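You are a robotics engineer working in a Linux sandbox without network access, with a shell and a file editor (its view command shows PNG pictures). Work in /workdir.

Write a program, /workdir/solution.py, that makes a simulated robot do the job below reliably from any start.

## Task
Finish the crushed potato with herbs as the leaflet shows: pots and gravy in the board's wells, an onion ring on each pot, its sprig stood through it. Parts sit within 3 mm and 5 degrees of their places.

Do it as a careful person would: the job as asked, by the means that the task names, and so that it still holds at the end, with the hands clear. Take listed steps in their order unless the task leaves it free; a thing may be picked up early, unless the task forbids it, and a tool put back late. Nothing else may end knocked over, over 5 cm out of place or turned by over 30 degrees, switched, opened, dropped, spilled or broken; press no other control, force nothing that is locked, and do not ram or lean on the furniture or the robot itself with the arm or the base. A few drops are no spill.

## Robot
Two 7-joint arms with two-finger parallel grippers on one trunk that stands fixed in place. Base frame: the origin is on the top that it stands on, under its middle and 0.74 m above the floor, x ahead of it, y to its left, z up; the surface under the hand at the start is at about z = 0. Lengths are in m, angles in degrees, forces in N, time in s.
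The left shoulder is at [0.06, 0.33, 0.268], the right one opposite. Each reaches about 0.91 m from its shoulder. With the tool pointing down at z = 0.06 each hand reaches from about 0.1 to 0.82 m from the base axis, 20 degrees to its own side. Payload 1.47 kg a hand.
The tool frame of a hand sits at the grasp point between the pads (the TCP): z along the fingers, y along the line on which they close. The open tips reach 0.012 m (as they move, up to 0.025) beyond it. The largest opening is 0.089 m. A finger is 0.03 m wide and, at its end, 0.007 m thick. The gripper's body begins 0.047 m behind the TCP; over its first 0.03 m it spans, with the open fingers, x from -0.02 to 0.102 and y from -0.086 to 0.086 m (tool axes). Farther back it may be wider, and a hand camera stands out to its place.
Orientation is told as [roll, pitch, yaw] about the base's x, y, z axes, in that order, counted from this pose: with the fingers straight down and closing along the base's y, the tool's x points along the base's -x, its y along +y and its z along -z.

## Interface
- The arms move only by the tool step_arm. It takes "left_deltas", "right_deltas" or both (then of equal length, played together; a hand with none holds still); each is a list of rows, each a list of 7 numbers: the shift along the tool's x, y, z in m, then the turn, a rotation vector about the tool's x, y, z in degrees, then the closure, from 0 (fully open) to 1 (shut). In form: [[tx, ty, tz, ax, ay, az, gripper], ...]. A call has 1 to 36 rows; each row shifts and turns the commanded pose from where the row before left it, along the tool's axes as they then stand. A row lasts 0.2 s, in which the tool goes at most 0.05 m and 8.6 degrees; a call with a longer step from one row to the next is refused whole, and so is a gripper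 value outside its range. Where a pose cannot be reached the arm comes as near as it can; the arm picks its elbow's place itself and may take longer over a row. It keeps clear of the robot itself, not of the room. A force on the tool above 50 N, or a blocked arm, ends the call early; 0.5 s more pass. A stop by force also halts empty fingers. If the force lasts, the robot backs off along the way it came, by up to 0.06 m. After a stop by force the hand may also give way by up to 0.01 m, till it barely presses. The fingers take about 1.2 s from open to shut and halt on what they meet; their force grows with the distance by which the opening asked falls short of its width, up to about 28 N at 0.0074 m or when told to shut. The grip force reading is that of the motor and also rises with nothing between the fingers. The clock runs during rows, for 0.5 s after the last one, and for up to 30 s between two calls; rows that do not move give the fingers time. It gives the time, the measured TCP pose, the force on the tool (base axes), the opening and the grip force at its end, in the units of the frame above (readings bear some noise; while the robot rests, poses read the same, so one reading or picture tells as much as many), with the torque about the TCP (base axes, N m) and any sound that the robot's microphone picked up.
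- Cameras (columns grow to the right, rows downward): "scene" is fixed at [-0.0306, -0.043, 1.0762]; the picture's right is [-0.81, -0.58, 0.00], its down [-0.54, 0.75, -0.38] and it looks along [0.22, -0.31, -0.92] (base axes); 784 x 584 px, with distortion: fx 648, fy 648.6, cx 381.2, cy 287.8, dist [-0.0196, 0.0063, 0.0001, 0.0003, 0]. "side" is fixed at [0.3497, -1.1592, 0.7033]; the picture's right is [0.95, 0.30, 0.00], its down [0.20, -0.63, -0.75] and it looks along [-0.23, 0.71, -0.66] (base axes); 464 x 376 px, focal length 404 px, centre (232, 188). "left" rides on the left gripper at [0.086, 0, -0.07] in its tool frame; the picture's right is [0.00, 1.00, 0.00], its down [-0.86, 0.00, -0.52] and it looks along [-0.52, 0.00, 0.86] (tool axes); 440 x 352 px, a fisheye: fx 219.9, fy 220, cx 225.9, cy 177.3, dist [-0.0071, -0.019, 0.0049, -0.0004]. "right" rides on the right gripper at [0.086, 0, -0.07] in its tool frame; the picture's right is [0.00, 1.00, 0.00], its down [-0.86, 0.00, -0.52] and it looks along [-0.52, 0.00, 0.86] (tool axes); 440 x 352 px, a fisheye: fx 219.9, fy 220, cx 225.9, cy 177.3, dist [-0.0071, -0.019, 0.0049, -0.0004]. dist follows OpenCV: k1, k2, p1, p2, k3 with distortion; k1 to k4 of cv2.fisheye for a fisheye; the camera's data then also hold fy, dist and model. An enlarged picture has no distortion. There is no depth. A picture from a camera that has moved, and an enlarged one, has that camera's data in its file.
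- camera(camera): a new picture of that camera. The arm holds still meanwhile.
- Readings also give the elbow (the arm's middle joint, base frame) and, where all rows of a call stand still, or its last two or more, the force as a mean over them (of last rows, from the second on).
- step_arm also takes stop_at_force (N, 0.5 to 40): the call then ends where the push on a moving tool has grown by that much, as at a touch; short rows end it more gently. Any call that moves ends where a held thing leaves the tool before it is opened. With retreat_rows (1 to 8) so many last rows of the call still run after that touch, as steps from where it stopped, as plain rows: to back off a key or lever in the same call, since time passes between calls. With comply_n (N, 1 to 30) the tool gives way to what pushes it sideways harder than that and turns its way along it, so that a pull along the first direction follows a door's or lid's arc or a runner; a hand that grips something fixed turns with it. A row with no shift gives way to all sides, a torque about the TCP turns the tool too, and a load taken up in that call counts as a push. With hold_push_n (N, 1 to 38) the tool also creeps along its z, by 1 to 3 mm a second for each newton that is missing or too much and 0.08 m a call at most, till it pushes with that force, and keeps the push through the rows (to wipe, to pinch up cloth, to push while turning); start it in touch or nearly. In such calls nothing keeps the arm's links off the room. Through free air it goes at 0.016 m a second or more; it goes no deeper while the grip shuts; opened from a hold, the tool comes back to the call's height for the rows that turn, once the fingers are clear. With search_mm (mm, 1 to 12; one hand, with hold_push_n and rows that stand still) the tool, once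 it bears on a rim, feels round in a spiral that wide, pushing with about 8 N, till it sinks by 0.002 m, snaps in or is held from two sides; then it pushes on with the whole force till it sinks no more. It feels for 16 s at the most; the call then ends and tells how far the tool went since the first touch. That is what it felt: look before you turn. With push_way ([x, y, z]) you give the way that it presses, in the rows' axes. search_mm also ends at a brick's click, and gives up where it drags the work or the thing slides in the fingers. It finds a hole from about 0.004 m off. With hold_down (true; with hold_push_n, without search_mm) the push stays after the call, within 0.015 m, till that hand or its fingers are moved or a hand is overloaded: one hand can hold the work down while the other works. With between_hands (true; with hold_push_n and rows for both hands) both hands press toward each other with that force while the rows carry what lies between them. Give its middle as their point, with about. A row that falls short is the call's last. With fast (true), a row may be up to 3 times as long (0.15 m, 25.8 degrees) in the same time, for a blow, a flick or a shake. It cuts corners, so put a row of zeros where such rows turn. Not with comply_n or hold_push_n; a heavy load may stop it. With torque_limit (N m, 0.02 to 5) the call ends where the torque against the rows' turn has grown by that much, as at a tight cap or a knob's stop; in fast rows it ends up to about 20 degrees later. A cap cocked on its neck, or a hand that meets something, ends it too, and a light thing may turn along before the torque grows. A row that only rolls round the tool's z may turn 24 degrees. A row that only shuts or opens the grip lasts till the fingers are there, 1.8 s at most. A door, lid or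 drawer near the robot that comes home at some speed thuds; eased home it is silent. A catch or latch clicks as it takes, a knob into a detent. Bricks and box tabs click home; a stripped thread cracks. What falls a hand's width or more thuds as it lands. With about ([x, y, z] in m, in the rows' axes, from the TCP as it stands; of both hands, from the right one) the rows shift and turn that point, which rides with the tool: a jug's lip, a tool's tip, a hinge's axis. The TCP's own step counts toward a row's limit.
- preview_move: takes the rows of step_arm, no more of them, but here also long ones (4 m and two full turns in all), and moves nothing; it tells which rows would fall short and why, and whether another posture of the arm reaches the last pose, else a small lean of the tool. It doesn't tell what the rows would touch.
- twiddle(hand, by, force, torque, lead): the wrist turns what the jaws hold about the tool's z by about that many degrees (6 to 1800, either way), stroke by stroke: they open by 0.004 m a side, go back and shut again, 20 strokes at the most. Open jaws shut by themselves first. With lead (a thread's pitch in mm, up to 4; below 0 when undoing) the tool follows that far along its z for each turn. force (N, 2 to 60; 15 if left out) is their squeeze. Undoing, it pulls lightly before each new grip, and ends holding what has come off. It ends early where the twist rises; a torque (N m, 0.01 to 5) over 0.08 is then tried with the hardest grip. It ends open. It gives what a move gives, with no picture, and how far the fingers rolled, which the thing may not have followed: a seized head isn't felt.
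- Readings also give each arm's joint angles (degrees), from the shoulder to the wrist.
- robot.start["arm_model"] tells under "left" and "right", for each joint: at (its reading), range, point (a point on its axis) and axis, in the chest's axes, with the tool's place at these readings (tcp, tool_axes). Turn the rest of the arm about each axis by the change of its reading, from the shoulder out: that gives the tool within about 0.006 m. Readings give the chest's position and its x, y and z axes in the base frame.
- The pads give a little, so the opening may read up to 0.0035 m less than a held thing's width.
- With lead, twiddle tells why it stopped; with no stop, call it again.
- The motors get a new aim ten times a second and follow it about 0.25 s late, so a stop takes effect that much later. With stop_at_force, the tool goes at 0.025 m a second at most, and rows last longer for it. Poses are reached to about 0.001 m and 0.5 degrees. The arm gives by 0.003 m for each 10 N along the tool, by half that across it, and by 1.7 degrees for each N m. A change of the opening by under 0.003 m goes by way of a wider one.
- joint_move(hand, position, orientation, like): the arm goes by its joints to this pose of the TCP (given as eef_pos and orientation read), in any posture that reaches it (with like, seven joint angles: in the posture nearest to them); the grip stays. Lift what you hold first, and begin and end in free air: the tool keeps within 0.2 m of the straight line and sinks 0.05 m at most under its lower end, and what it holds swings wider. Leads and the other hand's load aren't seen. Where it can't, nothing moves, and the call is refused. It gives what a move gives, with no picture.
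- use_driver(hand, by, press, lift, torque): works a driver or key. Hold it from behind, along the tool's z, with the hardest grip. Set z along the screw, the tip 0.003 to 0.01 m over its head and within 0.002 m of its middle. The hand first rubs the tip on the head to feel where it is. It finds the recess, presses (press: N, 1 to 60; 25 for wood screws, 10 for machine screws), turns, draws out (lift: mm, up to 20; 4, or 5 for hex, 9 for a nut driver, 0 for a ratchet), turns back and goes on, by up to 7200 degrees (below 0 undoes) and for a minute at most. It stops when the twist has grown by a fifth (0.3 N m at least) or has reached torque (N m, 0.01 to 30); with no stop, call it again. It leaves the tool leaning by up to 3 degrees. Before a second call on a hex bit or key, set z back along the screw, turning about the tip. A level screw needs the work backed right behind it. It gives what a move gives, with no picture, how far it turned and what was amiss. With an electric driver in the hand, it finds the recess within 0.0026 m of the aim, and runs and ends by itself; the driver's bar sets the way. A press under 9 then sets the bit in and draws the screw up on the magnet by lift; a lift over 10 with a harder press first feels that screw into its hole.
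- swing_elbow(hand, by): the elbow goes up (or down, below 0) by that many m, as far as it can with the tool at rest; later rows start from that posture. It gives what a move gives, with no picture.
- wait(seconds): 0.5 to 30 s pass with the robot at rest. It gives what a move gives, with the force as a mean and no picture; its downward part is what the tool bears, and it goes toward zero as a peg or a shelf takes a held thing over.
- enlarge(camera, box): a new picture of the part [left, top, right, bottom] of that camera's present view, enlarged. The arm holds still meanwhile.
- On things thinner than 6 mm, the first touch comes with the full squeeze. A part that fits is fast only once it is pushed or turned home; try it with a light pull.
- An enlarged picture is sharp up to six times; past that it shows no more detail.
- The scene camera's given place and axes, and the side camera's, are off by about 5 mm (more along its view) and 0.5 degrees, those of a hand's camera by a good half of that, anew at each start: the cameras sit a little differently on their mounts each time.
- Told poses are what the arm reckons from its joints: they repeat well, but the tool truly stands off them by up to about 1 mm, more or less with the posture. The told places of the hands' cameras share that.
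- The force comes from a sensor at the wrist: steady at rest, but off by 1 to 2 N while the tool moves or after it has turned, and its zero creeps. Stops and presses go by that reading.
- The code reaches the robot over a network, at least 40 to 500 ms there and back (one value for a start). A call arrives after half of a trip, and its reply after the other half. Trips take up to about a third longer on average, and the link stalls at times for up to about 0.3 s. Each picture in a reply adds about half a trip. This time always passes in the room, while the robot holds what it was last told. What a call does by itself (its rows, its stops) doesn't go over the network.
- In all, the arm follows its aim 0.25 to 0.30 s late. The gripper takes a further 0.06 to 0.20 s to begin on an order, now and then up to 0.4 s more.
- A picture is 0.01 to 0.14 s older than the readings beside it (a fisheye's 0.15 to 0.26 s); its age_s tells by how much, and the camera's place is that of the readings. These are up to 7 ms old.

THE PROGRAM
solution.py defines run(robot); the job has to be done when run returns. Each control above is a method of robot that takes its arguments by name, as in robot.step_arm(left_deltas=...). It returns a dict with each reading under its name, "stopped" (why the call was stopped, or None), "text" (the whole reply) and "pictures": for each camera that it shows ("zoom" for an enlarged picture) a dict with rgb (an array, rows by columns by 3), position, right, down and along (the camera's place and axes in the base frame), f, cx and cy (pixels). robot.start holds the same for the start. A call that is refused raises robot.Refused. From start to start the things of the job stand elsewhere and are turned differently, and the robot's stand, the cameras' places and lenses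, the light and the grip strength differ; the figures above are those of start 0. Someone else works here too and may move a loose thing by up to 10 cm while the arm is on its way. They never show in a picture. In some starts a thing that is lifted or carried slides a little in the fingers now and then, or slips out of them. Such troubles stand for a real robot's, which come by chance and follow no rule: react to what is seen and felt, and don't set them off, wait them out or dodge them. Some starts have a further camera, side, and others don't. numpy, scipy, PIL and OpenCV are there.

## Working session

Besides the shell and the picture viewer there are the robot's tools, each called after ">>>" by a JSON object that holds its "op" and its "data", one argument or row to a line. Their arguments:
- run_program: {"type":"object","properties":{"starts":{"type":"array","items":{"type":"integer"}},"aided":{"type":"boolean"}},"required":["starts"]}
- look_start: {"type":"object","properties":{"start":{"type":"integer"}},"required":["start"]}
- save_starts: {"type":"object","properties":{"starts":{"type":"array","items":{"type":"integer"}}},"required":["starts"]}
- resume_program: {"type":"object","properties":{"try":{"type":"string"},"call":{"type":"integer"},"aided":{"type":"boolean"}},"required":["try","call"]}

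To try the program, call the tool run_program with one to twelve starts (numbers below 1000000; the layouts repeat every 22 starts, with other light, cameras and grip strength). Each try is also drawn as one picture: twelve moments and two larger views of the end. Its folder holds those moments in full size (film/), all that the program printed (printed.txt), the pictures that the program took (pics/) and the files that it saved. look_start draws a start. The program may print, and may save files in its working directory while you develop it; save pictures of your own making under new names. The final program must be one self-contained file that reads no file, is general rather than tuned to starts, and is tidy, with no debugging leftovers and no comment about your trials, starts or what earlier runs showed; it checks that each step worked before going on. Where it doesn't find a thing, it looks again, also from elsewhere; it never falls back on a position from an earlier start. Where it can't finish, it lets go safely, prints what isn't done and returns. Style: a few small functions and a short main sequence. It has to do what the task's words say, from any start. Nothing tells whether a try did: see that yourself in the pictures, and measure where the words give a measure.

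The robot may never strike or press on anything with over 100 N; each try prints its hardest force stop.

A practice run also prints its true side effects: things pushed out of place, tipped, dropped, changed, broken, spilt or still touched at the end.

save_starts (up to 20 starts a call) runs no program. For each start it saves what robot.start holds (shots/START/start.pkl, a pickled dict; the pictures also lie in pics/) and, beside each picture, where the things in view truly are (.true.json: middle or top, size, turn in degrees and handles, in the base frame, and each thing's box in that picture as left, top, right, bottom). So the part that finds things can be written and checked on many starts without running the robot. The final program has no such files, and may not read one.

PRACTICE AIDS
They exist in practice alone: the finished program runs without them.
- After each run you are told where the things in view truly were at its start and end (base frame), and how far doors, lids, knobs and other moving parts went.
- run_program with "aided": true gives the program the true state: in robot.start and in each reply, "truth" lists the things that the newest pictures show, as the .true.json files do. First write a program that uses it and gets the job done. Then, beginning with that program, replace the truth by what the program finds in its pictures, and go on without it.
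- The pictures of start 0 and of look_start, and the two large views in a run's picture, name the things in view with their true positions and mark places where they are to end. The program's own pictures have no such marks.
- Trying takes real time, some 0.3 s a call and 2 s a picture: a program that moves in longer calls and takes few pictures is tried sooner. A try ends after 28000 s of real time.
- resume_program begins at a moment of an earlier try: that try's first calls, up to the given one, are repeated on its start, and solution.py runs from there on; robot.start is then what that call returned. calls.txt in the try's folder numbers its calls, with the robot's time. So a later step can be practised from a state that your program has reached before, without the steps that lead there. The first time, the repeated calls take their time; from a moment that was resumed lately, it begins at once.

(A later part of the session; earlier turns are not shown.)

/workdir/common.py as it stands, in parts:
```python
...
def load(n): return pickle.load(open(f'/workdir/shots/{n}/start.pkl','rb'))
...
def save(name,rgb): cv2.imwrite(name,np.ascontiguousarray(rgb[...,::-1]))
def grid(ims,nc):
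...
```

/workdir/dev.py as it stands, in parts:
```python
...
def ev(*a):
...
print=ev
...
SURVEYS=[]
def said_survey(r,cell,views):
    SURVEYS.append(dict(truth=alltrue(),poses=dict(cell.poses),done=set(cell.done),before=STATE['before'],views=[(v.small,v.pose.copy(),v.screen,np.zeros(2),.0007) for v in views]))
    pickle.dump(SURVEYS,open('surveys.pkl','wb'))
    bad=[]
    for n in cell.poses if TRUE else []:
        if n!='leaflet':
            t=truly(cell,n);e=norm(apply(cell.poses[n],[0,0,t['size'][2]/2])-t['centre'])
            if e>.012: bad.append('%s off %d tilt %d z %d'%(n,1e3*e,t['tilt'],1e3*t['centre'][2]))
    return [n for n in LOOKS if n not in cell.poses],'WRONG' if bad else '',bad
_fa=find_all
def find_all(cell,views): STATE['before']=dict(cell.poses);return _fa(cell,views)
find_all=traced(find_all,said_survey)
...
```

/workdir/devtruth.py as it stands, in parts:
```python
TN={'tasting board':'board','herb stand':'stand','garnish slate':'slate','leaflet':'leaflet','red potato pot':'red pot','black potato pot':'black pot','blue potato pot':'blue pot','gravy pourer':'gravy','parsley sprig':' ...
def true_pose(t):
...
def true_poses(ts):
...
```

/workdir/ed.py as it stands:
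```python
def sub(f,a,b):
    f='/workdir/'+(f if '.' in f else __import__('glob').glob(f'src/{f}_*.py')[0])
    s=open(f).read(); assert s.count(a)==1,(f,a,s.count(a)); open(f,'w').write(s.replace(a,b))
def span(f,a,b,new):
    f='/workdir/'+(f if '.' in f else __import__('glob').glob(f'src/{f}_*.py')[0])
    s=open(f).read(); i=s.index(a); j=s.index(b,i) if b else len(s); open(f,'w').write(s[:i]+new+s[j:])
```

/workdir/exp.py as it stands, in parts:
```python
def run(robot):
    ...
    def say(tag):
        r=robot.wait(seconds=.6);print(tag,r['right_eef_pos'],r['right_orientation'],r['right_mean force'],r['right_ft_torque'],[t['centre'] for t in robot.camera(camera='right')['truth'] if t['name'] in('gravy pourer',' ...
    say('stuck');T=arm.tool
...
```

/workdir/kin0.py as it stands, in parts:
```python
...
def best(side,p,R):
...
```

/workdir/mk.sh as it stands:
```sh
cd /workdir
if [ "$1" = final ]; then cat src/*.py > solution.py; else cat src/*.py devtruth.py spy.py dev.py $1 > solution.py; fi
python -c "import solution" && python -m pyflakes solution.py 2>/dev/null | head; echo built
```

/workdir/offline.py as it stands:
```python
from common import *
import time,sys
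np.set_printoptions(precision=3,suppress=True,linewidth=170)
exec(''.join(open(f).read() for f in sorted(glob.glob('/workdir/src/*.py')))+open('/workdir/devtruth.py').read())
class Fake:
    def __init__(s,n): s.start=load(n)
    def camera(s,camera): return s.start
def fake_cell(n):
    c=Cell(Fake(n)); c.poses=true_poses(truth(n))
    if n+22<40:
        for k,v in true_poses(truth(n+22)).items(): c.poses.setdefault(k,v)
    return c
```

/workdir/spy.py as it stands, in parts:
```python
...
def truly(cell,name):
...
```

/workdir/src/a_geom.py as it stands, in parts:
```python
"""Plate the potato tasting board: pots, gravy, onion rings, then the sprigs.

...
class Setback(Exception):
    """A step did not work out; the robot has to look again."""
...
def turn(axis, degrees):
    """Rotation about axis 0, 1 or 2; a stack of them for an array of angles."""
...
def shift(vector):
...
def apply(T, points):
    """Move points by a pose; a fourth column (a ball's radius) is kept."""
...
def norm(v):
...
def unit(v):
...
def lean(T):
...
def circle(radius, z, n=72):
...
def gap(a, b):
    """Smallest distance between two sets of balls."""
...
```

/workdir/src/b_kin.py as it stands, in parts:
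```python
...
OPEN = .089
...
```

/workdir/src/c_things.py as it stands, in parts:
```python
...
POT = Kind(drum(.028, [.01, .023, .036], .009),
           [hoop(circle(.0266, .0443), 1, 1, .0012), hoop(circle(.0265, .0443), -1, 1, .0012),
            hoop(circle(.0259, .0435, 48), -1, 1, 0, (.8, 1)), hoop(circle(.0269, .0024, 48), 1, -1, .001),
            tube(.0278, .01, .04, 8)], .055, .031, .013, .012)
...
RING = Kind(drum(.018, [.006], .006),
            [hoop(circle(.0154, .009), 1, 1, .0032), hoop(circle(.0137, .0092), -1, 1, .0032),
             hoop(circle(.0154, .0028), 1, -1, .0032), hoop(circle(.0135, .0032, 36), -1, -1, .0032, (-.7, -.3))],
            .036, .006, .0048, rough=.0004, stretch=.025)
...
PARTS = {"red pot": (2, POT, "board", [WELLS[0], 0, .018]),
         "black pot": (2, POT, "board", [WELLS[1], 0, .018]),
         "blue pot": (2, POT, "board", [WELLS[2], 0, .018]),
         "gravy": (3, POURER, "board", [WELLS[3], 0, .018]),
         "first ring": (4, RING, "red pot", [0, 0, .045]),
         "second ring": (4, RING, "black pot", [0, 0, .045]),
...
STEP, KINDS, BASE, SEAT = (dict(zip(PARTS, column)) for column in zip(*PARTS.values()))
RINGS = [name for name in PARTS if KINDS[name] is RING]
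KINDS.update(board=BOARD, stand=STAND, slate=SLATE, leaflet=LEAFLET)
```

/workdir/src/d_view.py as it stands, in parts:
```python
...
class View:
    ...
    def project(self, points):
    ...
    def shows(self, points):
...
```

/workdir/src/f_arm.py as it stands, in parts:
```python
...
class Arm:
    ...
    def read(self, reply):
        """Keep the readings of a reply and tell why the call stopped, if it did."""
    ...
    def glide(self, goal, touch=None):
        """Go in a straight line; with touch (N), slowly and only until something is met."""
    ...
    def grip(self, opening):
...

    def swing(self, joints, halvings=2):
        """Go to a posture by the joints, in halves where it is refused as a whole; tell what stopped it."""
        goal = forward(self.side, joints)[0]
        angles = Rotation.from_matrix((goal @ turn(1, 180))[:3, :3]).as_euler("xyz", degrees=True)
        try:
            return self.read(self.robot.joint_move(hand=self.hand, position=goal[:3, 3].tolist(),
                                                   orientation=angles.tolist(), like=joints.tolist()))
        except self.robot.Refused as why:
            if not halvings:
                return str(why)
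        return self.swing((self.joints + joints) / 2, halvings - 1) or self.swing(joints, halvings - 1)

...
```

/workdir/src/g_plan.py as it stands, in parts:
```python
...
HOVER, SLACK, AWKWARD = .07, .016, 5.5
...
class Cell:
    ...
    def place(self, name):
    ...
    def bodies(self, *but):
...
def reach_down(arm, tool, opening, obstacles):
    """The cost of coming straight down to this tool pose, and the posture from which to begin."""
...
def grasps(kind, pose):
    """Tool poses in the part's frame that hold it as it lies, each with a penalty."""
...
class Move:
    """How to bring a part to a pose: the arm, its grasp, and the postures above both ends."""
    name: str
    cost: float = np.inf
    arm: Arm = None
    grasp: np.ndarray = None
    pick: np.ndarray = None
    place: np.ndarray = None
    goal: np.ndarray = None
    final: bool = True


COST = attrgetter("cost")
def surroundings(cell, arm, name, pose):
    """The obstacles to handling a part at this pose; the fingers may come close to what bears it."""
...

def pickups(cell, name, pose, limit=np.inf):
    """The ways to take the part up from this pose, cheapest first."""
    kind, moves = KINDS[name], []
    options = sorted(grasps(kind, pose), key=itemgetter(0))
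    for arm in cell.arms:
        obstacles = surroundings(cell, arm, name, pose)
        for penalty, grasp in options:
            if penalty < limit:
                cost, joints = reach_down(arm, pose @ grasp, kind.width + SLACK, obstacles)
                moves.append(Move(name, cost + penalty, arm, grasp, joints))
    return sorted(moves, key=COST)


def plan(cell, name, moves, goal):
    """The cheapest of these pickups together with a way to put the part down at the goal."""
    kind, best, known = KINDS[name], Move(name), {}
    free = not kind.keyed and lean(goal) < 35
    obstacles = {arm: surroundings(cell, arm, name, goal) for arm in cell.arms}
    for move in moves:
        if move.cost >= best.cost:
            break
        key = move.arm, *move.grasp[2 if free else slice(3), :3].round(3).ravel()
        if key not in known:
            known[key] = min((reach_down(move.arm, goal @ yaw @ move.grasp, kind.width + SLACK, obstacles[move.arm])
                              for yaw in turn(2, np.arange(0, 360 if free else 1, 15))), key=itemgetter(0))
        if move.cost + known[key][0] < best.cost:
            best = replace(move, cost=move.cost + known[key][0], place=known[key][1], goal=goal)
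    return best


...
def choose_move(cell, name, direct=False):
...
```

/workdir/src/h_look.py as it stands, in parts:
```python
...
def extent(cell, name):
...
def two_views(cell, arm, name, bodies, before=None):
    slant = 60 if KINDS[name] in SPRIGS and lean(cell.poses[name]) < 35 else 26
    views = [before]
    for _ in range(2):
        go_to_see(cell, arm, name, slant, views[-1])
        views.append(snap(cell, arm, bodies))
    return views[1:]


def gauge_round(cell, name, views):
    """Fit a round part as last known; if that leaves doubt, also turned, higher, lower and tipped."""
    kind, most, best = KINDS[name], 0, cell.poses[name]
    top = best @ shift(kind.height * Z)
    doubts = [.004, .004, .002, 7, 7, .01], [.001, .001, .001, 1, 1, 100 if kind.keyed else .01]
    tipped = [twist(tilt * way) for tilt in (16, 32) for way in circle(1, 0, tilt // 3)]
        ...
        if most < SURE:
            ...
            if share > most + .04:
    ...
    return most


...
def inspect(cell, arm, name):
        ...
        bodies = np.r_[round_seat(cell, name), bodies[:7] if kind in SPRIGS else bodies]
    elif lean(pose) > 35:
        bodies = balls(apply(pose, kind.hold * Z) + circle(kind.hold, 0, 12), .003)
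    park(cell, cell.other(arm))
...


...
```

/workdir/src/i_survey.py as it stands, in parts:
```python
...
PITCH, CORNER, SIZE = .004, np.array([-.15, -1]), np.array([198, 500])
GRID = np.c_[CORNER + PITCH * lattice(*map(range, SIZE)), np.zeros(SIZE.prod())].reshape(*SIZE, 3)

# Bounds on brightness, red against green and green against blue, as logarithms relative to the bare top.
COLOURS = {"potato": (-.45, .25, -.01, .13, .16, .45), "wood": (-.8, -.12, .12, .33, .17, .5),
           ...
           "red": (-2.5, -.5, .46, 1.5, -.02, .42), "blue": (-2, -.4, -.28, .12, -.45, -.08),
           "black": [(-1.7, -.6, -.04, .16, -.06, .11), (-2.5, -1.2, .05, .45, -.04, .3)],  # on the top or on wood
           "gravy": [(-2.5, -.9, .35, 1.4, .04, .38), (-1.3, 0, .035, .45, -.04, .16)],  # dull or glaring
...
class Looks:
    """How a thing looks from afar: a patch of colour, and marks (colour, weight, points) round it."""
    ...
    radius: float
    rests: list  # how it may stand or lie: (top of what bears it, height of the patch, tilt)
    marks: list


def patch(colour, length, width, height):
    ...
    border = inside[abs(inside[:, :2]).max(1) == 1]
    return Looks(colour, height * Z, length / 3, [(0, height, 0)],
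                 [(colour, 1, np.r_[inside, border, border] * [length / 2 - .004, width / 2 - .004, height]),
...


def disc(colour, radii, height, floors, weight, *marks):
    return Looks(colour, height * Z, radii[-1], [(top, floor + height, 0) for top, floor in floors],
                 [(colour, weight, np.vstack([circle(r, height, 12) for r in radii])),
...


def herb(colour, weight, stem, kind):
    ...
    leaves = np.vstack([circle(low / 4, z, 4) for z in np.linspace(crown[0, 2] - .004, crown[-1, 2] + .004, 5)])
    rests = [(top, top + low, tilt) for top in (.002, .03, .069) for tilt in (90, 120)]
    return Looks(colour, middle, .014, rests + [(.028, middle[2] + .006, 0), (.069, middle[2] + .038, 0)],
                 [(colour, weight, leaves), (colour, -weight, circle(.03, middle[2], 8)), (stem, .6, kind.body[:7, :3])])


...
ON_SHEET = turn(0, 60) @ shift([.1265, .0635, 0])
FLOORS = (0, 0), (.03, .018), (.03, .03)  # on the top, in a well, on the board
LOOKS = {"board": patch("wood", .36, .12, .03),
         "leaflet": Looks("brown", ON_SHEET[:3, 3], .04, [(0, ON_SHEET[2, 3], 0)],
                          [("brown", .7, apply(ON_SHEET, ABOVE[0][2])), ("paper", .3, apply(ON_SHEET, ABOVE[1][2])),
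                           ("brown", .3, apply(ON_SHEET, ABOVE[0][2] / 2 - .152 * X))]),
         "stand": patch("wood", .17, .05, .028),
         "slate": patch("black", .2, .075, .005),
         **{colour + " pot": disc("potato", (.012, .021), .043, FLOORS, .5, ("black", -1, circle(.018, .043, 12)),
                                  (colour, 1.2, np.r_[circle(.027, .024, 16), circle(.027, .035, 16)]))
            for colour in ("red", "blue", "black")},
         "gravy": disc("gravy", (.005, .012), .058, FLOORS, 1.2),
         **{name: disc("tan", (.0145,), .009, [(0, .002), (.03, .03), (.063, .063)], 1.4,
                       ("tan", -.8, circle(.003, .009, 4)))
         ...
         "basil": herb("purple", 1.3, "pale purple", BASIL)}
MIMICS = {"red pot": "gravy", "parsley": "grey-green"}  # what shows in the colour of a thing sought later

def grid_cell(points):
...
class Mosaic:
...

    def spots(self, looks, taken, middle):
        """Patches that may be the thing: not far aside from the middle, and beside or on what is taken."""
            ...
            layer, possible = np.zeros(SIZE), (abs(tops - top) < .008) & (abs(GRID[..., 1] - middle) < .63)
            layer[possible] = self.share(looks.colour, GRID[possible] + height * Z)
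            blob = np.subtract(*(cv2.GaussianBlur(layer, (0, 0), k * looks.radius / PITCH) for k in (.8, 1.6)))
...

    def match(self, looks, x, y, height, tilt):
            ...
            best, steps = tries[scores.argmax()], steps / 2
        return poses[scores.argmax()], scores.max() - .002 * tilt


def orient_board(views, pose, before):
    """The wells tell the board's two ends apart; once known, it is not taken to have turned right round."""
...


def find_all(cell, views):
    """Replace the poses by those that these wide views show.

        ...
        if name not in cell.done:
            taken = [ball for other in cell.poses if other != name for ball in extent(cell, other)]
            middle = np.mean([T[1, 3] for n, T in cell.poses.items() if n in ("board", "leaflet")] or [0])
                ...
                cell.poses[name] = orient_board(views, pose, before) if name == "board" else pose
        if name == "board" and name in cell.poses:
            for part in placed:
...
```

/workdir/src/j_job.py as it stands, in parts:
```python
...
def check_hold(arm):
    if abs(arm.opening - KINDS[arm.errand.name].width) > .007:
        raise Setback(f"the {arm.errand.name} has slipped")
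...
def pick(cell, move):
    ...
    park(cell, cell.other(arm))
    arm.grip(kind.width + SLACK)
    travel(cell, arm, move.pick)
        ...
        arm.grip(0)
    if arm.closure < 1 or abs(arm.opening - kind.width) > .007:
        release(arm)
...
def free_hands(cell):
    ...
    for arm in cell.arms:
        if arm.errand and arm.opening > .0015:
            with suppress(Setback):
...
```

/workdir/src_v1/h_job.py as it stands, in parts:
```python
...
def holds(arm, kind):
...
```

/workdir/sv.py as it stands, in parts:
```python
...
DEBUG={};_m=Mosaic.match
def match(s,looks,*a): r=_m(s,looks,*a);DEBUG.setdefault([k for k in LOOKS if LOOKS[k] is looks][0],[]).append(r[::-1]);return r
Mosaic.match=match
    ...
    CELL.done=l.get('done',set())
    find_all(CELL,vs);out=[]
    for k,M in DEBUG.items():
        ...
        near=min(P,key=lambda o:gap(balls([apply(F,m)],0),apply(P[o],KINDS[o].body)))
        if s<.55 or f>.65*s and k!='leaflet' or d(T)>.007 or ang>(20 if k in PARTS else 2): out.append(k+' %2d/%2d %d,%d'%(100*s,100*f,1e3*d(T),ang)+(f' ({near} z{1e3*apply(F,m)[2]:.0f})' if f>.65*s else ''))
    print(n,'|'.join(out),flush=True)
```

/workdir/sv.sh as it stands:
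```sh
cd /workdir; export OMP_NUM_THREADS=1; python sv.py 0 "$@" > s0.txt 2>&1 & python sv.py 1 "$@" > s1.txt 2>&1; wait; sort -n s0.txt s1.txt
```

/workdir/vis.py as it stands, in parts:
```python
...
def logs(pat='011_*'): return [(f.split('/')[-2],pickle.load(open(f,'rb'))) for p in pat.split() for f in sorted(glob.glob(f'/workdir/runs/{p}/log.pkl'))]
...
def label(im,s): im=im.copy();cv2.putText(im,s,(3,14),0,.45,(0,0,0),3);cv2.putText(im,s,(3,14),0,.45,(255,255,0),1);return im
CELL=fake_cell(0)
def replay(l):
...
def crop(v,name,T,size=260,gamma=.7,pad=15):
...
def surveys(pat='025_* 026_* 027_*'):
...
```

```bash
cd /workdir && cat > t2.py <<'E'
from ed import *
sub('g','''    grasp: np.ndarray = None
''','''    grasp: np.ndarray = None
    width: float = 0
    opening: float = OPEN
''')
span('g','def pickups(','def plan(','''def pickups(cell, name, pose, limit=np.inf, slack=SLACK):
    """The ways to take the part up from this pose, cheapest first; in a tight spot, with the fingers barely open."""
    kind, moves = KINDS[name], []
    options = [(penalty, grasp, kind.width) for penalty, grasp in grasps(kind, pose)]
    for hold in (.01, .03) if kind in SPRIGS and lean(pose) > 35 else ():
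        stem = replace(kind, width=.0035, hold=hold, below=.005)
        options += [(penalty + 4, grasp, stem.width) for penalty, grasp in grasps(stem, pose) if penalty < 1.5]
    for arm in cell.arms:
        obstacles = surroundings(cell, arm, name, pose)
        for penalty, grasp, width in options:
            if penalty < limit:
                cost, joints = reach_down(arm, pose @ grasp, width + slack, obstacles)
                moves.append(Move(name, cost + penalty, arm, grasp, width, width + slack, joints))
    moves = sorted((move for move in moves if move.cost < np.inf), key=COST)
    return moves if moves or slack < SLACK else pickups(cell, name, pose, limit, SLACK / 3)


''')
sub('g','goal @ yaw @ move.grasp, kind.width + SLACK,','goal @ yaw @ move.grasp, move.width + SLACK,')
sub('g','key = move.arm, *move.grasp[2 if free else slice(3), :3].round(3).ravel()','key = move.arm, move.width, *move.grasp[2 if free else slice(3), :3].round(3).ravel()')
sub('j','if abs(arm.opening - KINDS[arm.errand.name].width) > .007:','if not arm.holds(arm.errand.width):')
sub('j','arm.grip(kind.width + SLACK)','arm.grip(move.opening)')
sub('j','arm.closure < 1 or abs(arm.opening - kind.width) > .007','not arm.holds(move.width)')
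sub('f','''    def swing(''','''    def holds(self, width):
        return self.closure == 1 and abs(self.opening - width) < min(.007, .8 * width)

    def swing(''')
sub('j','arm.opening > .0015','arm.opening > .0007')
E
python t2.py; grep -h -i -E 'width|opening' runs/027_start71/printed.txt | head -3; cat > t.py <<'E'
exec(open('vis.py').read())
n,L=logs('027_*71')[0];print(sorted({round(v[0]['opening'],4) for l in L for v in l['views']})[:6])
E
python t.py
cat > reachtest.py <<'E'
exec(open('vis.py').read())
rng=np.random.default_rng(int(sys.argv[1]))
for i in range(14):
    s=rng.integers(22);c=fake_cell(s)
    if set(LOOKS)-set(c.poses): continue
    name=rng.choice(['basil','parsley','rosemary']);kind=KINDS[name]
    for n in PARTS:
        if n!=name and(STEP[n]<5 or rng.random()<.5): c.poses[n]=c.place(n)
    while 1:
        x,y=rng.uniform(-.2,.2),rng.uniform(-.11,.11);top=.03*(abs(x)<.18 and abs(y)<.06);tilt=90 if name=='rosemary' else rng.choice([90,120])
        T=c.poses['board']@shift([x,y,top+kind.width/2])@turn(2,rng.uniform(0,360))@turn(1,tilt)@shift(-kind.hold*Z)
        if gap(apply(T,kind.body)-[0,0,0,.004],c.bodies(name))>0: break
    c.poses[name]=T;t=time.time();m=choose_move(c,name)
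    print(s,name,'%.3f %.3f'%(x,y),tilt,'cost %.1f'%m.cost,m.final,m.width,round(m.opening,3),len(pickups(c,name,T)),'%.0fs'%(time.time()-t),flush=True)
E
export OMP_NUM_THREADS=1; python reachtest.py 0 > s0.txt 2>&1 & python reachtest.py 1 > s1.txt 2>&1; wait; cat s0.txt s1.txt
```

```text
[0.0037, 0.032, 0.0361, 0.0363, 0.0449, 0.0476]
18 parsley -0.193 0.069 120 cost 8.8 False 0.0035 0.019 163 35s
20 rosemary 0.126 -0.109 90 cost 4.5 True 0.023 0.039 63 3s
16 parsley 0.199 0.106 90 cost 3.3 True 0.034 0.05 170 3s
15 rosemary -0.006 0.086 90 cost 7.5 False 0.0035 0.019 83 27s
15 parsley 0.151 -0.097 120 cost 6.2 False 0.034 0.05 348 32s
7 rosemary -0.179 -0.021 90 cost 10.2 False 0.0035 0.019 24 24s
9 rosemary 0.069 -0.066 90 cost inf True 0 0.089 0 6s
1 basil 0.094 0.046 120 cost 8.8 False 0.033 0.049 184 26s
4 basil 0.187 -0.107 90 cost 4.3 True 0.033 0.049 276 3s
19 rosemary 0.156 0.071 90 cost 7.9 False 0.0035 0.019 69 23s
21 basil 0.172 -0.101 120 cost 5.5 False 0.033 0.049 266 23s
16 parsley -0.028 0.103 90 cost 3.8 True 0.034 0.05 249 3s
16 basil -0.110 -0.083 120 cost 10.5 False 0.0035 0.019 147 21s
10 parsley 0.101 0.008 120 cost 12.8 False 0.0035 0.019 134 18s
7 basil 0.100 -0.048 90 cost 6.7 False 0.033 0.049 66 35s
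10 rosemary -0.089 -0.075 90 cost inf True 0 0.089 0 5s
21 parsley 0.057 0.078 90 cost 11.2 False 0.0035 0.019 19 15s
17 basil 0.004 0.056 90 cost 5.0 True 0.033 0.049 337 5s
3 basil 0.142 0.079 120 cost 8.7 False 0.0035 0.019 177 16s
19 parsley 0.064 -0.056 120 cost 5.0 False 0.034 0.05 450 33s
16 rosemary -0.198 -0.052 90 cost 10.6 False 0.0035 0.019 31 24s
18 parsley -0.103 -0.053 90 cost 4.1 True 0.034 0.05 412 4s
1 rosemary -0.053 -0.086 90 cost 8.3 True 0.023 0.039 12 17s
16 parsley 0.031 0.104 90 cost 3.6 False 0.034 0.05 131 19s
3 rosemary 0.167 0.042 90 cost 8.2 False 0.0035 0.019 95 15s
1 basil -0.039 -0.045 90 cost inf True 0 0.089 0 3s
```

```bash
cd /workdir && cat > t2.py <<'E'
from ed import *
sub('g','penalty + 4, grasp','penalty + 6, grasp')
sub('i','rests: list  # how it may stand or lie: (top of what bears it, height of the patch, tilt)','rests: list  # how it may stand or lie: (what may bear it, height of the patch, tilt)')
sub('i','[(0, height, 0)],','[(LOW, height, 0)],')
sub('i','[(top, floor + height, 0) for top, floor in floors]','[(bearers, floor + height, 0) for bearers, floor in floors]')
span('i','    rests = [(top, top + low','                 [(colour, weight, leaves)','''    floors = (LOW, .002), (["board", "stand"], .03), (POTS + RINGS, .069)
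    rests = [(bearers, floor + low, tilt) for bearers, floor in floors for tilt in (90, 120)]
    return Looks(colour, middle, .014, rests + [(["stand"], middle[2] + .006, 0), (POTS + RINGS, middle[2] + .038, 0)],
''')
sub('i','''FLOORS = (0, 0), (.03, .018), (.03, .03)  # on the top, in a well, on the board
''','''FLOORS = (LOW, 0), (["board"], .018), (["board"], .03)
WALL = np.r_[circle(.027, .024, 16), circle(.027, .035, 16)]
''')
sub('i','[(0, ON_SHEET[2, 3], 0)]','[(LOW, ON_SHEET[2, 3], 0)]')
span('i','         **{colour + " pot"','         "gravy": disc','''         **{name: disc("potato", (.012, .021), .043, FLOORS, .42, ("black", -1, circle(.018, .043, 12)),
                       (name.split()[0], 1.5, WALL)) for name in POTS},
''')
sub('i','[(0, .002), (.03, .03), (.063, .063)], 1.4,','[(LOW, .002), (["board", "stand"], .03), (POTS, .063)], 1.4,')
sub('i','''MIMICS = {''','''FALLEN = {name: [Looks(name.split()[0], .022 * Z, .025, [(LOW, .028, 90), (["board"], .055, 80)],
                       [(name.split()[0], 1, POT.body[:, :3]), (name.split()[0], -1, circle(.07, .022, 16)),
                        ("potato", 1, circle(.015, .043, 12))])] for name in POTS}
MIMICS = {''')
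sub('i','''# Bounds on bright''','''LOW = ["top", "slate"]

# Bounds on bright''')
sub('i','''3)

LOW''','''3)
LOW''')
sub('c','RINGS = [name for name in PARTS if KINDS[name] is RING]','POTS, RINGS = ([name for name in PARTS if KINDS[name] is kind] for kind in (POT, RING))')
span('i','    def spots(','            layer[possible]','''    def spots(self, looks, ground):
        """Patches that may be the thing, where the ground is of a sort that bears it."""
        for bearers, height, tilt in looks.rests:
            layer, possible = np.zeros(SIZE), np.isin(ground, bearers)
''')
sub('i','''def orient_board(''','''def ground_map(cell, but):
    """For each cell of the grid, the name of the topmost thing there; far beside the job, none."""
    names = sorted(set(cell.poses) - {but}, key=lambda name: extent(cell, name)[:, 2].max())
    middle = np.mean([T[1, 3] for name, T in cell.poses.items() if name in ("board", "leaflet")] or [0])
    ground = np.uint8(abs(GRID[..., 1] - middle) < .63)
    for i, name in enumerate(names, 2):
        for ball in extent(cell, name):
            cv2.circle(ground, grid_cell(ball)[::-1].tolist(), int(ball[3] / PITCH + 2), i, -1)
    return np.array(["", "top", *names])[ground]


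def orient_board(''')
sub('i','''        return poses[scores.argmax()], scores.max() - .002 * tilt
''','''        return poses[scores.argmax()], scores.max() - .002 * best[3]

    def find(self, variants, ground, enough):
        """The best pose for the first of these looks that scores enough, if any does."""
        for looks in variants:
            spots = sorted(self.spots(looks, ground))[-7:]
            pose, score = max((self.match(looks, *spot[1:]) for spot in spots), key=itemgetter(1))
            if score > enough:
                return pose
''')
span('i','            taken = [ball','        if name == "board" and','''            pose = mosaic.find([looks, *FALLEN.get(name, [])], ground_map(cell, name), CLEAR if name in placed else enough)
            if pose is not None:
                cell.poses[name] = orient_board(views, pose, before) if name == "board" else pose
''')
sub('i','def find_all(cell, views):','def find_all(cell, views, enough):')
sub('i','''    for _ in range(2):
        views +=''','''    for enough in CLEAR, FAINT:
        views +=''')
sub('i','        find_all(cell, views)','        find_all(cell, views, enough)')
sub('i','LOW = ["top", "slate"]','LOW = ["top", "slate"]\nCLEAR, FAINT = .42, .25  # scores at which a thing counts as found on the first look and on the second')
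sub('h','    elif lean(pose) > 35:\n        bodies = balls','    elif kind in SPRIGS and lean(pose) > 35:\n        bodies = balls')
sub('dev.py','def said_survey(r,cell,views):','def said_survey(r,cell,views,enough):')
sub('dev.py',"def find_all(cell,views): STATE['before']=dict(cell.poses);return _fa(cell,views)","def find_all(cell,*a): STATE['before']=dict(cell.poses);return _fa(cell,*a)")
sub('sv.py','find_all(CELL,vs)','find_all(CELL,vs,CLEAR)')
sub('sv.py','if LOOKS[k] is looks]','if any(x is looks for x in [LOOKS[k],*FALLEN.get(k,[])])]')
sub('sv.py',"if s<.55 or f>.65*s and k!='leaflet' or","if s<.55 or f>.7*s and k!='leaflet' and near!=k or")
sub('sv.py',"if f>.65*s else","if f>.7*s and near!=k else")
E
python t2.py; time bash sv.sh '029_* 030_*' '79.1 80.1 81.1 82.1 84.1 85.1 86.1 87.1 88.0 88.3 88.7 88.8 88.9 89.0 89.1 89.5 89.6 90.0 90.5 91.0 91.1 92.0 92.5 93.0 93.1 93.3 93.4 94.0 94.1 94.2 94.3 95.0 95.1 95.2'
```

```text
79.1 board 61/44 2,0 (black pot z30)|black pot 59/59 89,0 (blue pot z73)|blue pot 70/33 11,69|parsley 137/102 1,1 (rosemary z47)|rosemary 53/39 2,0 (second ring z11)|red pot 65/40 8,0
80.1 gravy 62/35 8,0
81.1 red pot 87/66 18,66
82.1 basil 85/77 13,40|rosemary 95/34 7,0
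84.1 parsley 135/135 22,39|second ring 52/18 2,0|third ring 18/18 20,0 (board z39)
85.1 black pot 53/23 1,0|blue pot 48/27 7,0|gravy 57/38 12,0
86.1 parsley 125/125 33,45 (board z35)
87.1 
88.0 
88.3 third ring 49/49 33,0 (red pot z39)
88.7 third ring 115/35 8,0
88.8 rosemary 50/50 53,11 (board z36)
88.9 rosemary 49/49 44,11
89.0 
89.1 
89.5 stand 64/45 3,0 (board z28)|basil 67/36 19,35
89.6 basil 52/41 12,3
90.0 
90.5 
91.0 basil 89/89 22,39
91.1 blue pot 67/30 7,0|basil 80/ 8 17,32
92.0 parsley 174/174 23,40|basil 101/101 20,41
92.5 
93.0 
93.1 
93.3 
93.4 stand 74/55 2,0 (board z28)
94.0 
94.1 red pot 46/46 51,91
94.2 red pot 47/47 46,7|parsley 155/155 22,41
94.3 red pot 40/33 6,5 (blue pot z43)
95.0 
95.1 red pot 95/95 20,75
95.2 red pot 88/88 20,75
real	3m54.819s
user	7m3.216s
sys	0m3.521s
```

```bash
cd /workdir && cat > t2.py <<'E'
from ed import *
span('i','         **{name: disc("potato"','         "gravy": disc','''         **{glaze + " pot": disc("potato", (.012, .021), .043, FLOORS, .44,
                                 (glaze, 1.5, WALL), (glaze, -1.5, circle(.018, .043, 12))) for glaze in GLAZES},
''')
span('i','FALLEN = ','MIMICS = ','''FALLEN = {glaze + " pot": [Looks(glaze, .022 * Z, .025, [(LOW, .028, 90), (["board"], .055, 80)],
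                                 [(glaze, 1, POT.body[:, :3]), (glaze, -1, circle(.07, .022, 16)),
                                  ("potato", 1, circle(.015, .043, 12))])] for glaze in GLAZES}
''')
sub('i','WALL = np.r_','GLAZES, WALL = ("red", "blue", "black"), np.r_')
sub('i','(-2.5, -1.2, .05, .45, -.04, .3)','(-2.5, -1.2, .1, .45, .01, .3)')
E
python t2.py; time bash sv.sh '029_* 030_*' '79.1 81.1 85.1 94.1 94.2 94.3 95.1 95.2'; cat > t.py <<'E'
exec(open('vis.py').read())
ims=[]
for n,l in surveys('030_*'):
    if n not in('88.3','91.5'): continue
    vs=replay(l);P=true_poses(l['truth']);c=P['board'][:3,3];print([(t['centre'],t['tilt']) for t in l['truth'] if 'ring' in t['name']],[l['poses'].get(r,np.eye(4))[:3,3] for r in RINGS])
    vs=sorted([v for v in vs if v.shows(c[None]+.03*Z)[0]],key=lambda v:norm(v.eye-c))[:3]
    for v in vs:
        u=v.project(c);im=cv2.getRectSubPix(v.picture['rgb'],(240,180),tuple(u.tolist()));ims.append(label(cv2.resize(im,None,fx=2,fy=2,interpolation=cv2.INTER_CUBIC),n))
save('o.png',grid(ims,3))
E
python t.py
```

```text
79.1 board 61/44 2,0 (black pot z30)|blue pot 53/35 1,0|parsley 137/102 1,1 (rosemary z47)|rosemary 53/39 2,0 (second ring z11)|red pot 63/20 8,0
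81.1 red pot 58/37 11,11
85.1 blue pot 51/29 7,0|black pot 54/21 1,0|gravy 57/38 12,0
94.1 red pot 45/45 45,6|gravy 73/51 2,0 (red pot z58)
94.2 red pot 47/47 46,7|parsley 155/155 22,41
94.3 red pot 40/35 6,5 (blue pot z43)
95.1 red pot 71/71 20,15
95.2 red pot 78/78 24,16
[([0.135, -0.681, 0.012], 0), ([0.233, -0.155, 0.069], 0), ([0.201, -0.192, 0.036], 180)] [array([ 0.23 , -0.155,  0.065]), array([ 0.133, -0.683,  0.002]), array([0., 0., 0.])]
[([0.251, 0.041, 0.047], 90), ([0.255, 0.084, 0.069], 0), ([0.252, 0.174, 0.069], 0)] [array([0.251, 0.175, 0.063]), array([0.254, 0.085, 0.063]), array([0., 0., 0.])]
real	1m11.293s
user	2m10.845s
sys	0m0.984s
```

View /workdir/o.png

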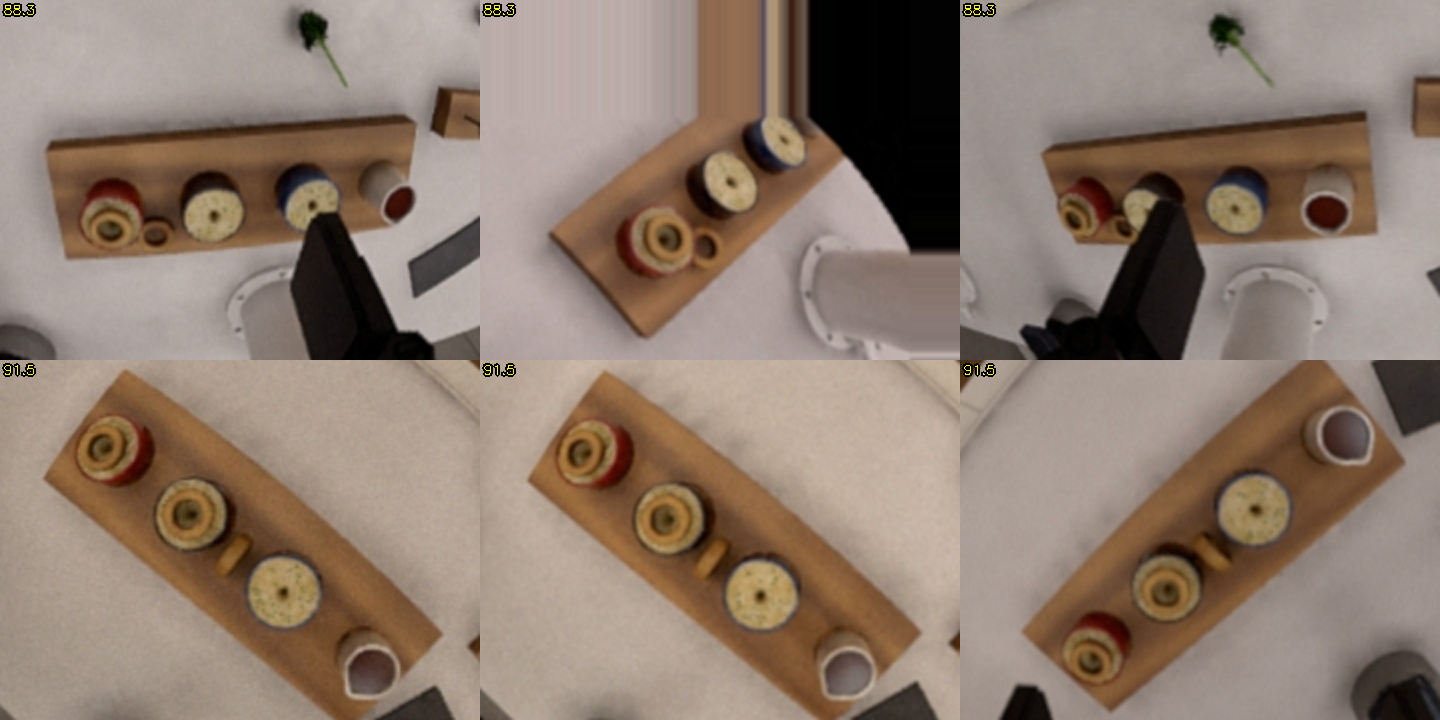

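```bash
cd /workdir && cat > t2.py <<'E'
from ed import *
sub('i','MIMICS = {"red pot": "gravy", "parsley": "grey-green"}  # what shows in the colour of a thing sought later','# What shows in the colour of a thing sought later.\nMIMICS = {"red pot": "gravy", "parsley": "grey-green", **dict.fromkeys(RINGS, "tan")}')
E
python t2.py; cat > t.py <<'E'
exec(open('vis.py').read())
ims=[];n,L=logs('030_*95')[0]
for n,l in surveys('030_*9[45] 029_*81'):
    if n not in('81.1','94.1','94.3','95.1','95.2'): continue
    vs=replay(l);CELL.poses=dict(l['before']);CELL.done=l['done'];find_all(CELL,vs,FAINT);T=CELL.poses['red pot'];c=T[:3,3]
    vs=sorted([v for v in vs if v.shows(c[None]+.03*Z)[0]],key=lambda v:norm(v.eye-c))
    row=[label(crop(v,'red pot',T,230,pad=10),n) for v in vs[:4]]
    if n[:2]=='95':
        g=[g for g in L if g['tag']=='gauge_round' and g['t']>(100 if n=='95.1' else 200)][0];vs=replay(g);CELL.poses['red pot']=T;[v.slopes for v in vs]
        print(gauge_round(CELL,'red pot',vs),lean(CELL.poses['red pot']))
        row+=[crop(v,'red pot',CELL.poses['red pot'],230) for v in vs]
    ims+=row+[row[0]*0]*(6-len(row))
save('o.png',grid(ims,6))
E
python t.py
```

```text
0 0.0
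0.5178571428571429 74.77894778352551
```

View /workdir/o.png

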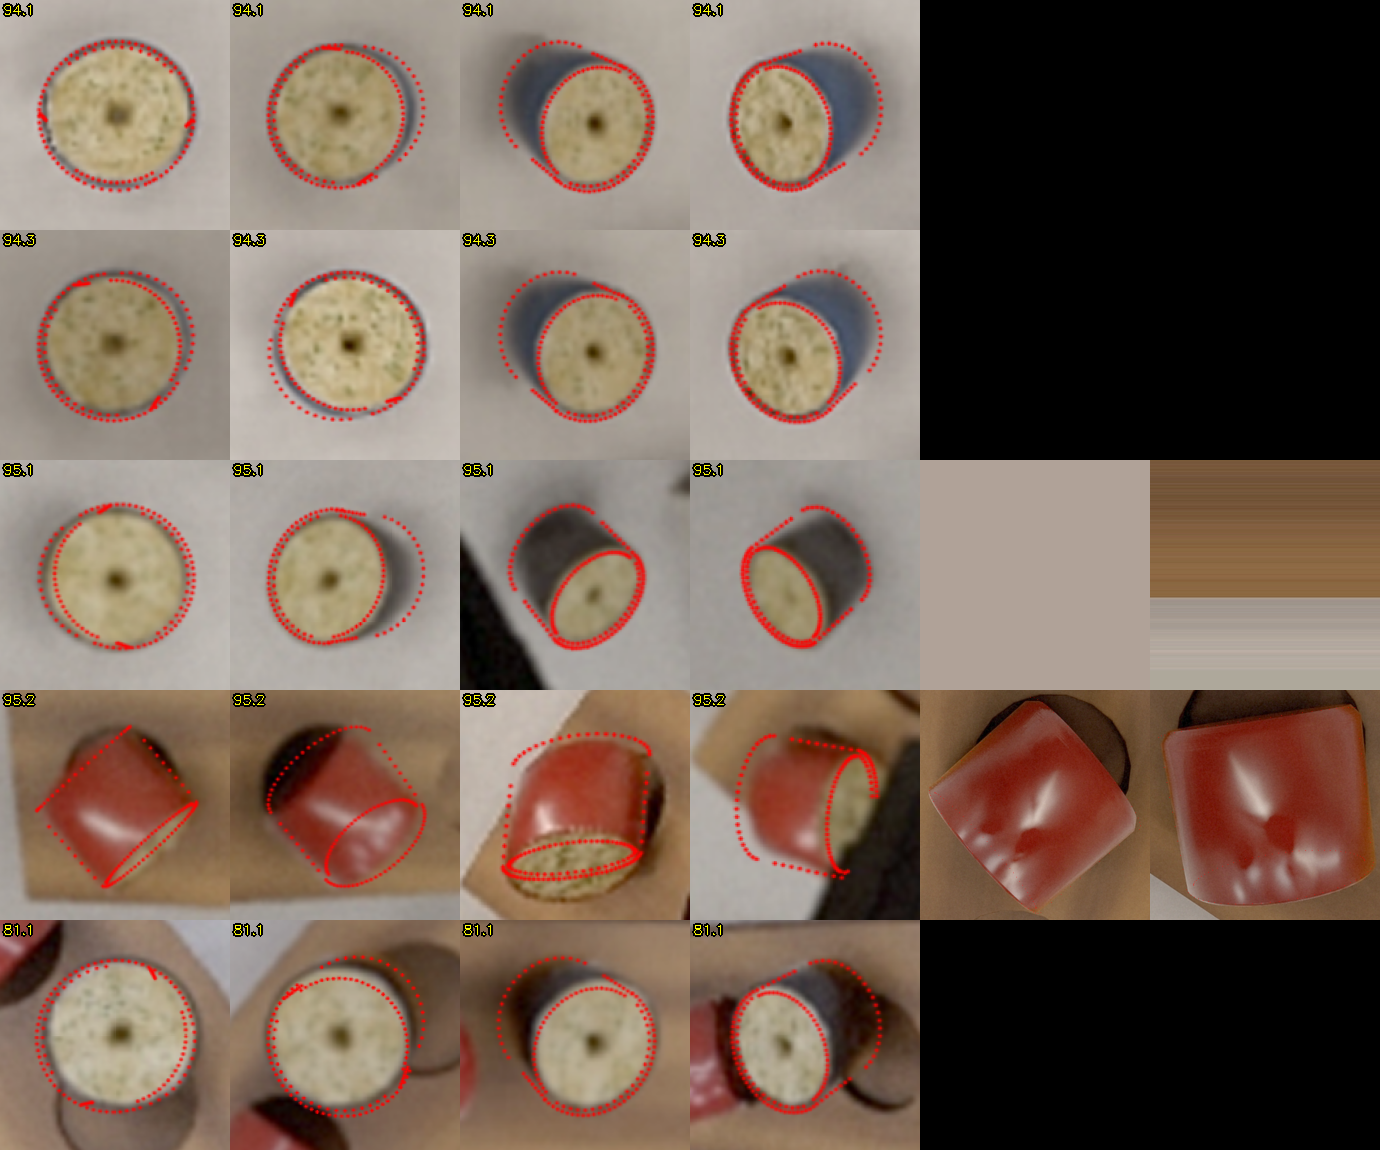

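```bash
cd /workdir && cat > t2.py <<'E'
from ed import *
span('i','    def find(','def ground_map','''    def find(self, variants, ground):
        """The best pose and its score; later looks are tried only while the thing is not clearly found."""
        matches = []
        for looks in variants:
            if all(score < CLEAR for _, score in matches):
                matches += [self.match(looks, *spot[1:]) for spot in sorted(self.spots(looks, ground))[-7:]]
        return max(matches, key=itemgetter(1))


''')
span('i','            pose = mosaic.find','                cell.poses[name] = orient','''            variants = [looks, FALLEN[name]] if name in FALLEN and name not in placed else [looks]
            pose, score = mosaic.find(variants, ground_map(cell, name))
            if score > (CLEAR if name in placed else enough):
''')
span('i','FALLEN = ','# What shows','''FALLEN = {glaze + " pot": Looks(glaze, .022 * Z, .025, [(["top"], .028, 90), (["board"], .055, 80)],
                                [(glaze, 1.2, POT.body[:, :3]), (glaze, -1.2, circle(.07, .022, 16)),
                                 ("potato", 1, circle(.015, .043, 12))]) for glaze in GLAZES}
''')
E
python t2.py; python t.py
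```

```text
0.6577777777777778 75.90962761932764
0.2062780269058296 0.0
```

View /workdir/o.png

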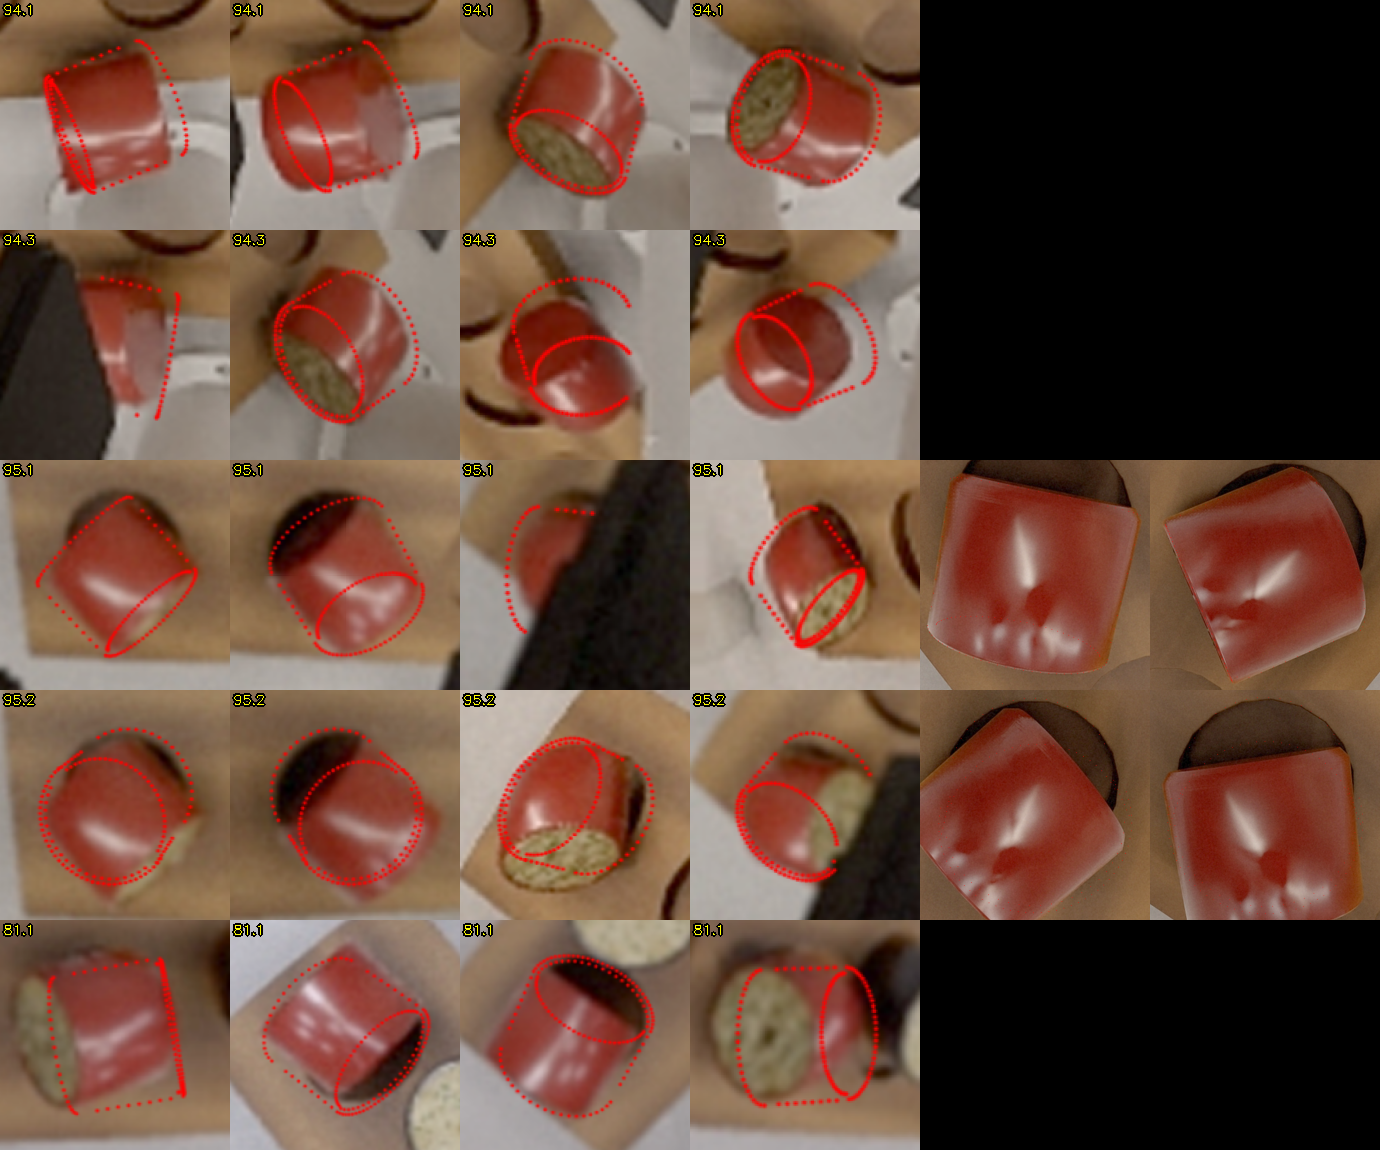

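```bash
cd /workdir && cat > t2.py <<'E'
from ed import *
sub('i','("potato", 1, circle(.015, .043, 12))','("potato", 2.5, circle(.015, .043, 12))')
sub('i','("potato", 2.5, circle(.015, .043, 12))])','("potato", 2, circle(.015, .043, 12)), ("potato", -2, circle(.015, 0, 12))])\n         ')
E
python t2.py; sed -i "s/    row=\[label/    print(n,T[:3,2],T[:3,3]);row=[label/" t.py; python t.py
cat > drops.py <<'E'
RNG=np.random.default_rng();TRIED=set()
_carry=carry
def drop(arm):
    name=arm.errand.name;arm.grip(arm.opening+.006);arm.grip(0);arm.robot.camera(camera='scene');arm.robot.camera(camera=arm.hand)
    t=truly(STATE['cell'],name);ev('DROP',name,t['centre'],t['tilt'],'board frame',apply(np.linalg.inv(STATE['cell'].poses['board']),t['centre']).round(3));STATE['lost']=0
    raise Setback('dropped')
def carry(cell,move):
    STATE['cell']=cell;home=cell.poses[move.name]
    _carry(cell,move)
    if move.name not in TRIED and move.final:
        TRIED.add(move.name)
        if RNG.random()<CHANCE[STEP[move.name]]:
            cell.poses[move.name]=home
            move.arm.glide(shift(.03*Z)@move.arm.tool)
            move.arm.glide(shift(unit((home-move.goal)[:3,3]*[1,1,0])*RNG.uniform(.02,.1))@move.arm.tool,touch=4);drop(move.arm)
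_survey=survey
def survey(cell):
    STATE['lost']=STATE.get('lost',0)+1
    if STATE['lost']>3: raise Setback('enough')
    _survey(cell)
CHANCE={2:.25,3:.2,4:.3,5:.7}
E
cat > judge.py <<'E'
"""judge.py: stdin or file with 'truly, at the end' lines -> worst offsets"""
import re,sys,numpy as np,pickle,glob
for f in sorted(glob.glob(f'/workdir/runs/{sys.argv[1]}_*/end.pkl')):
    T=pickle.load(open(f,'rb'));g=lambda n:[t for t in T if t['name']==n]
    if not T: continue
    b=g('tasting board')[0];a=np.radians(b['yaw']);u=np.array([np.cos(a),np.sin(a),0]);o=[];bad=[]
    for x,p,s,z in((-.125,'red potato pot','parsley sprig',.079),(-.035,'black potato pot','purple basil sprig',.081),(.055,'blue potato pot','rosemary sprig',.0895),(.14,'gravy pourer',None,0)):
        P=g(p)[0];c=np.array(P['centre']);e=np.linalg.norm((c-b['centre']-x*u)[:2])
        if e>.0035 or P['tilt']>2 or c[2]>.049: bad.append(p)
        if s:
            r=min(np.linalg.norm(np.subtract(t['centre'],[*c[:2],.069])) for t in g('onion ring'));S=g(s)[0];d=np.linalg.norm(np.subtract(S['centre'],[*c[:2],z]))
            o.append('ring %.1f sprig %.1f/%d'%(1e3*r,1e3*d,S['tilt']))
            if r>.003: bad.append('ring')
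            if d>.0032 or S['tilt']>5: bad.append(s)
        else:
            y=(P['yaw']-b['yaw']+180)%360-180;o.append('yaw %d'%y)
            if abs(y)>5: bad.append('yaw')
    print(f.split('/')[-2],'FAIL '+str(bad) if bad else 'ok',' | '.join(o))
E
bash mk.sh drops.py
```

```text
94.1 [-0.232  0.949  0.212] [ 0.166 -0.311  0.05 ]
94.3 [0.184 0.979 0.083] [ 0.151 -0.314  0.053]
95.1 [-0.786 -0.617 -0.022] [0.298 0.306 0.055]
0.6548672566371682 75.85367632212848
95.2 [-0.001  0.005  1.   ] [0.281 0.295 0.017]
0.2062780269058296 0.0
81.1 [-0.093  0.949  0.301] [0.291 0.123 0.048]
built
```

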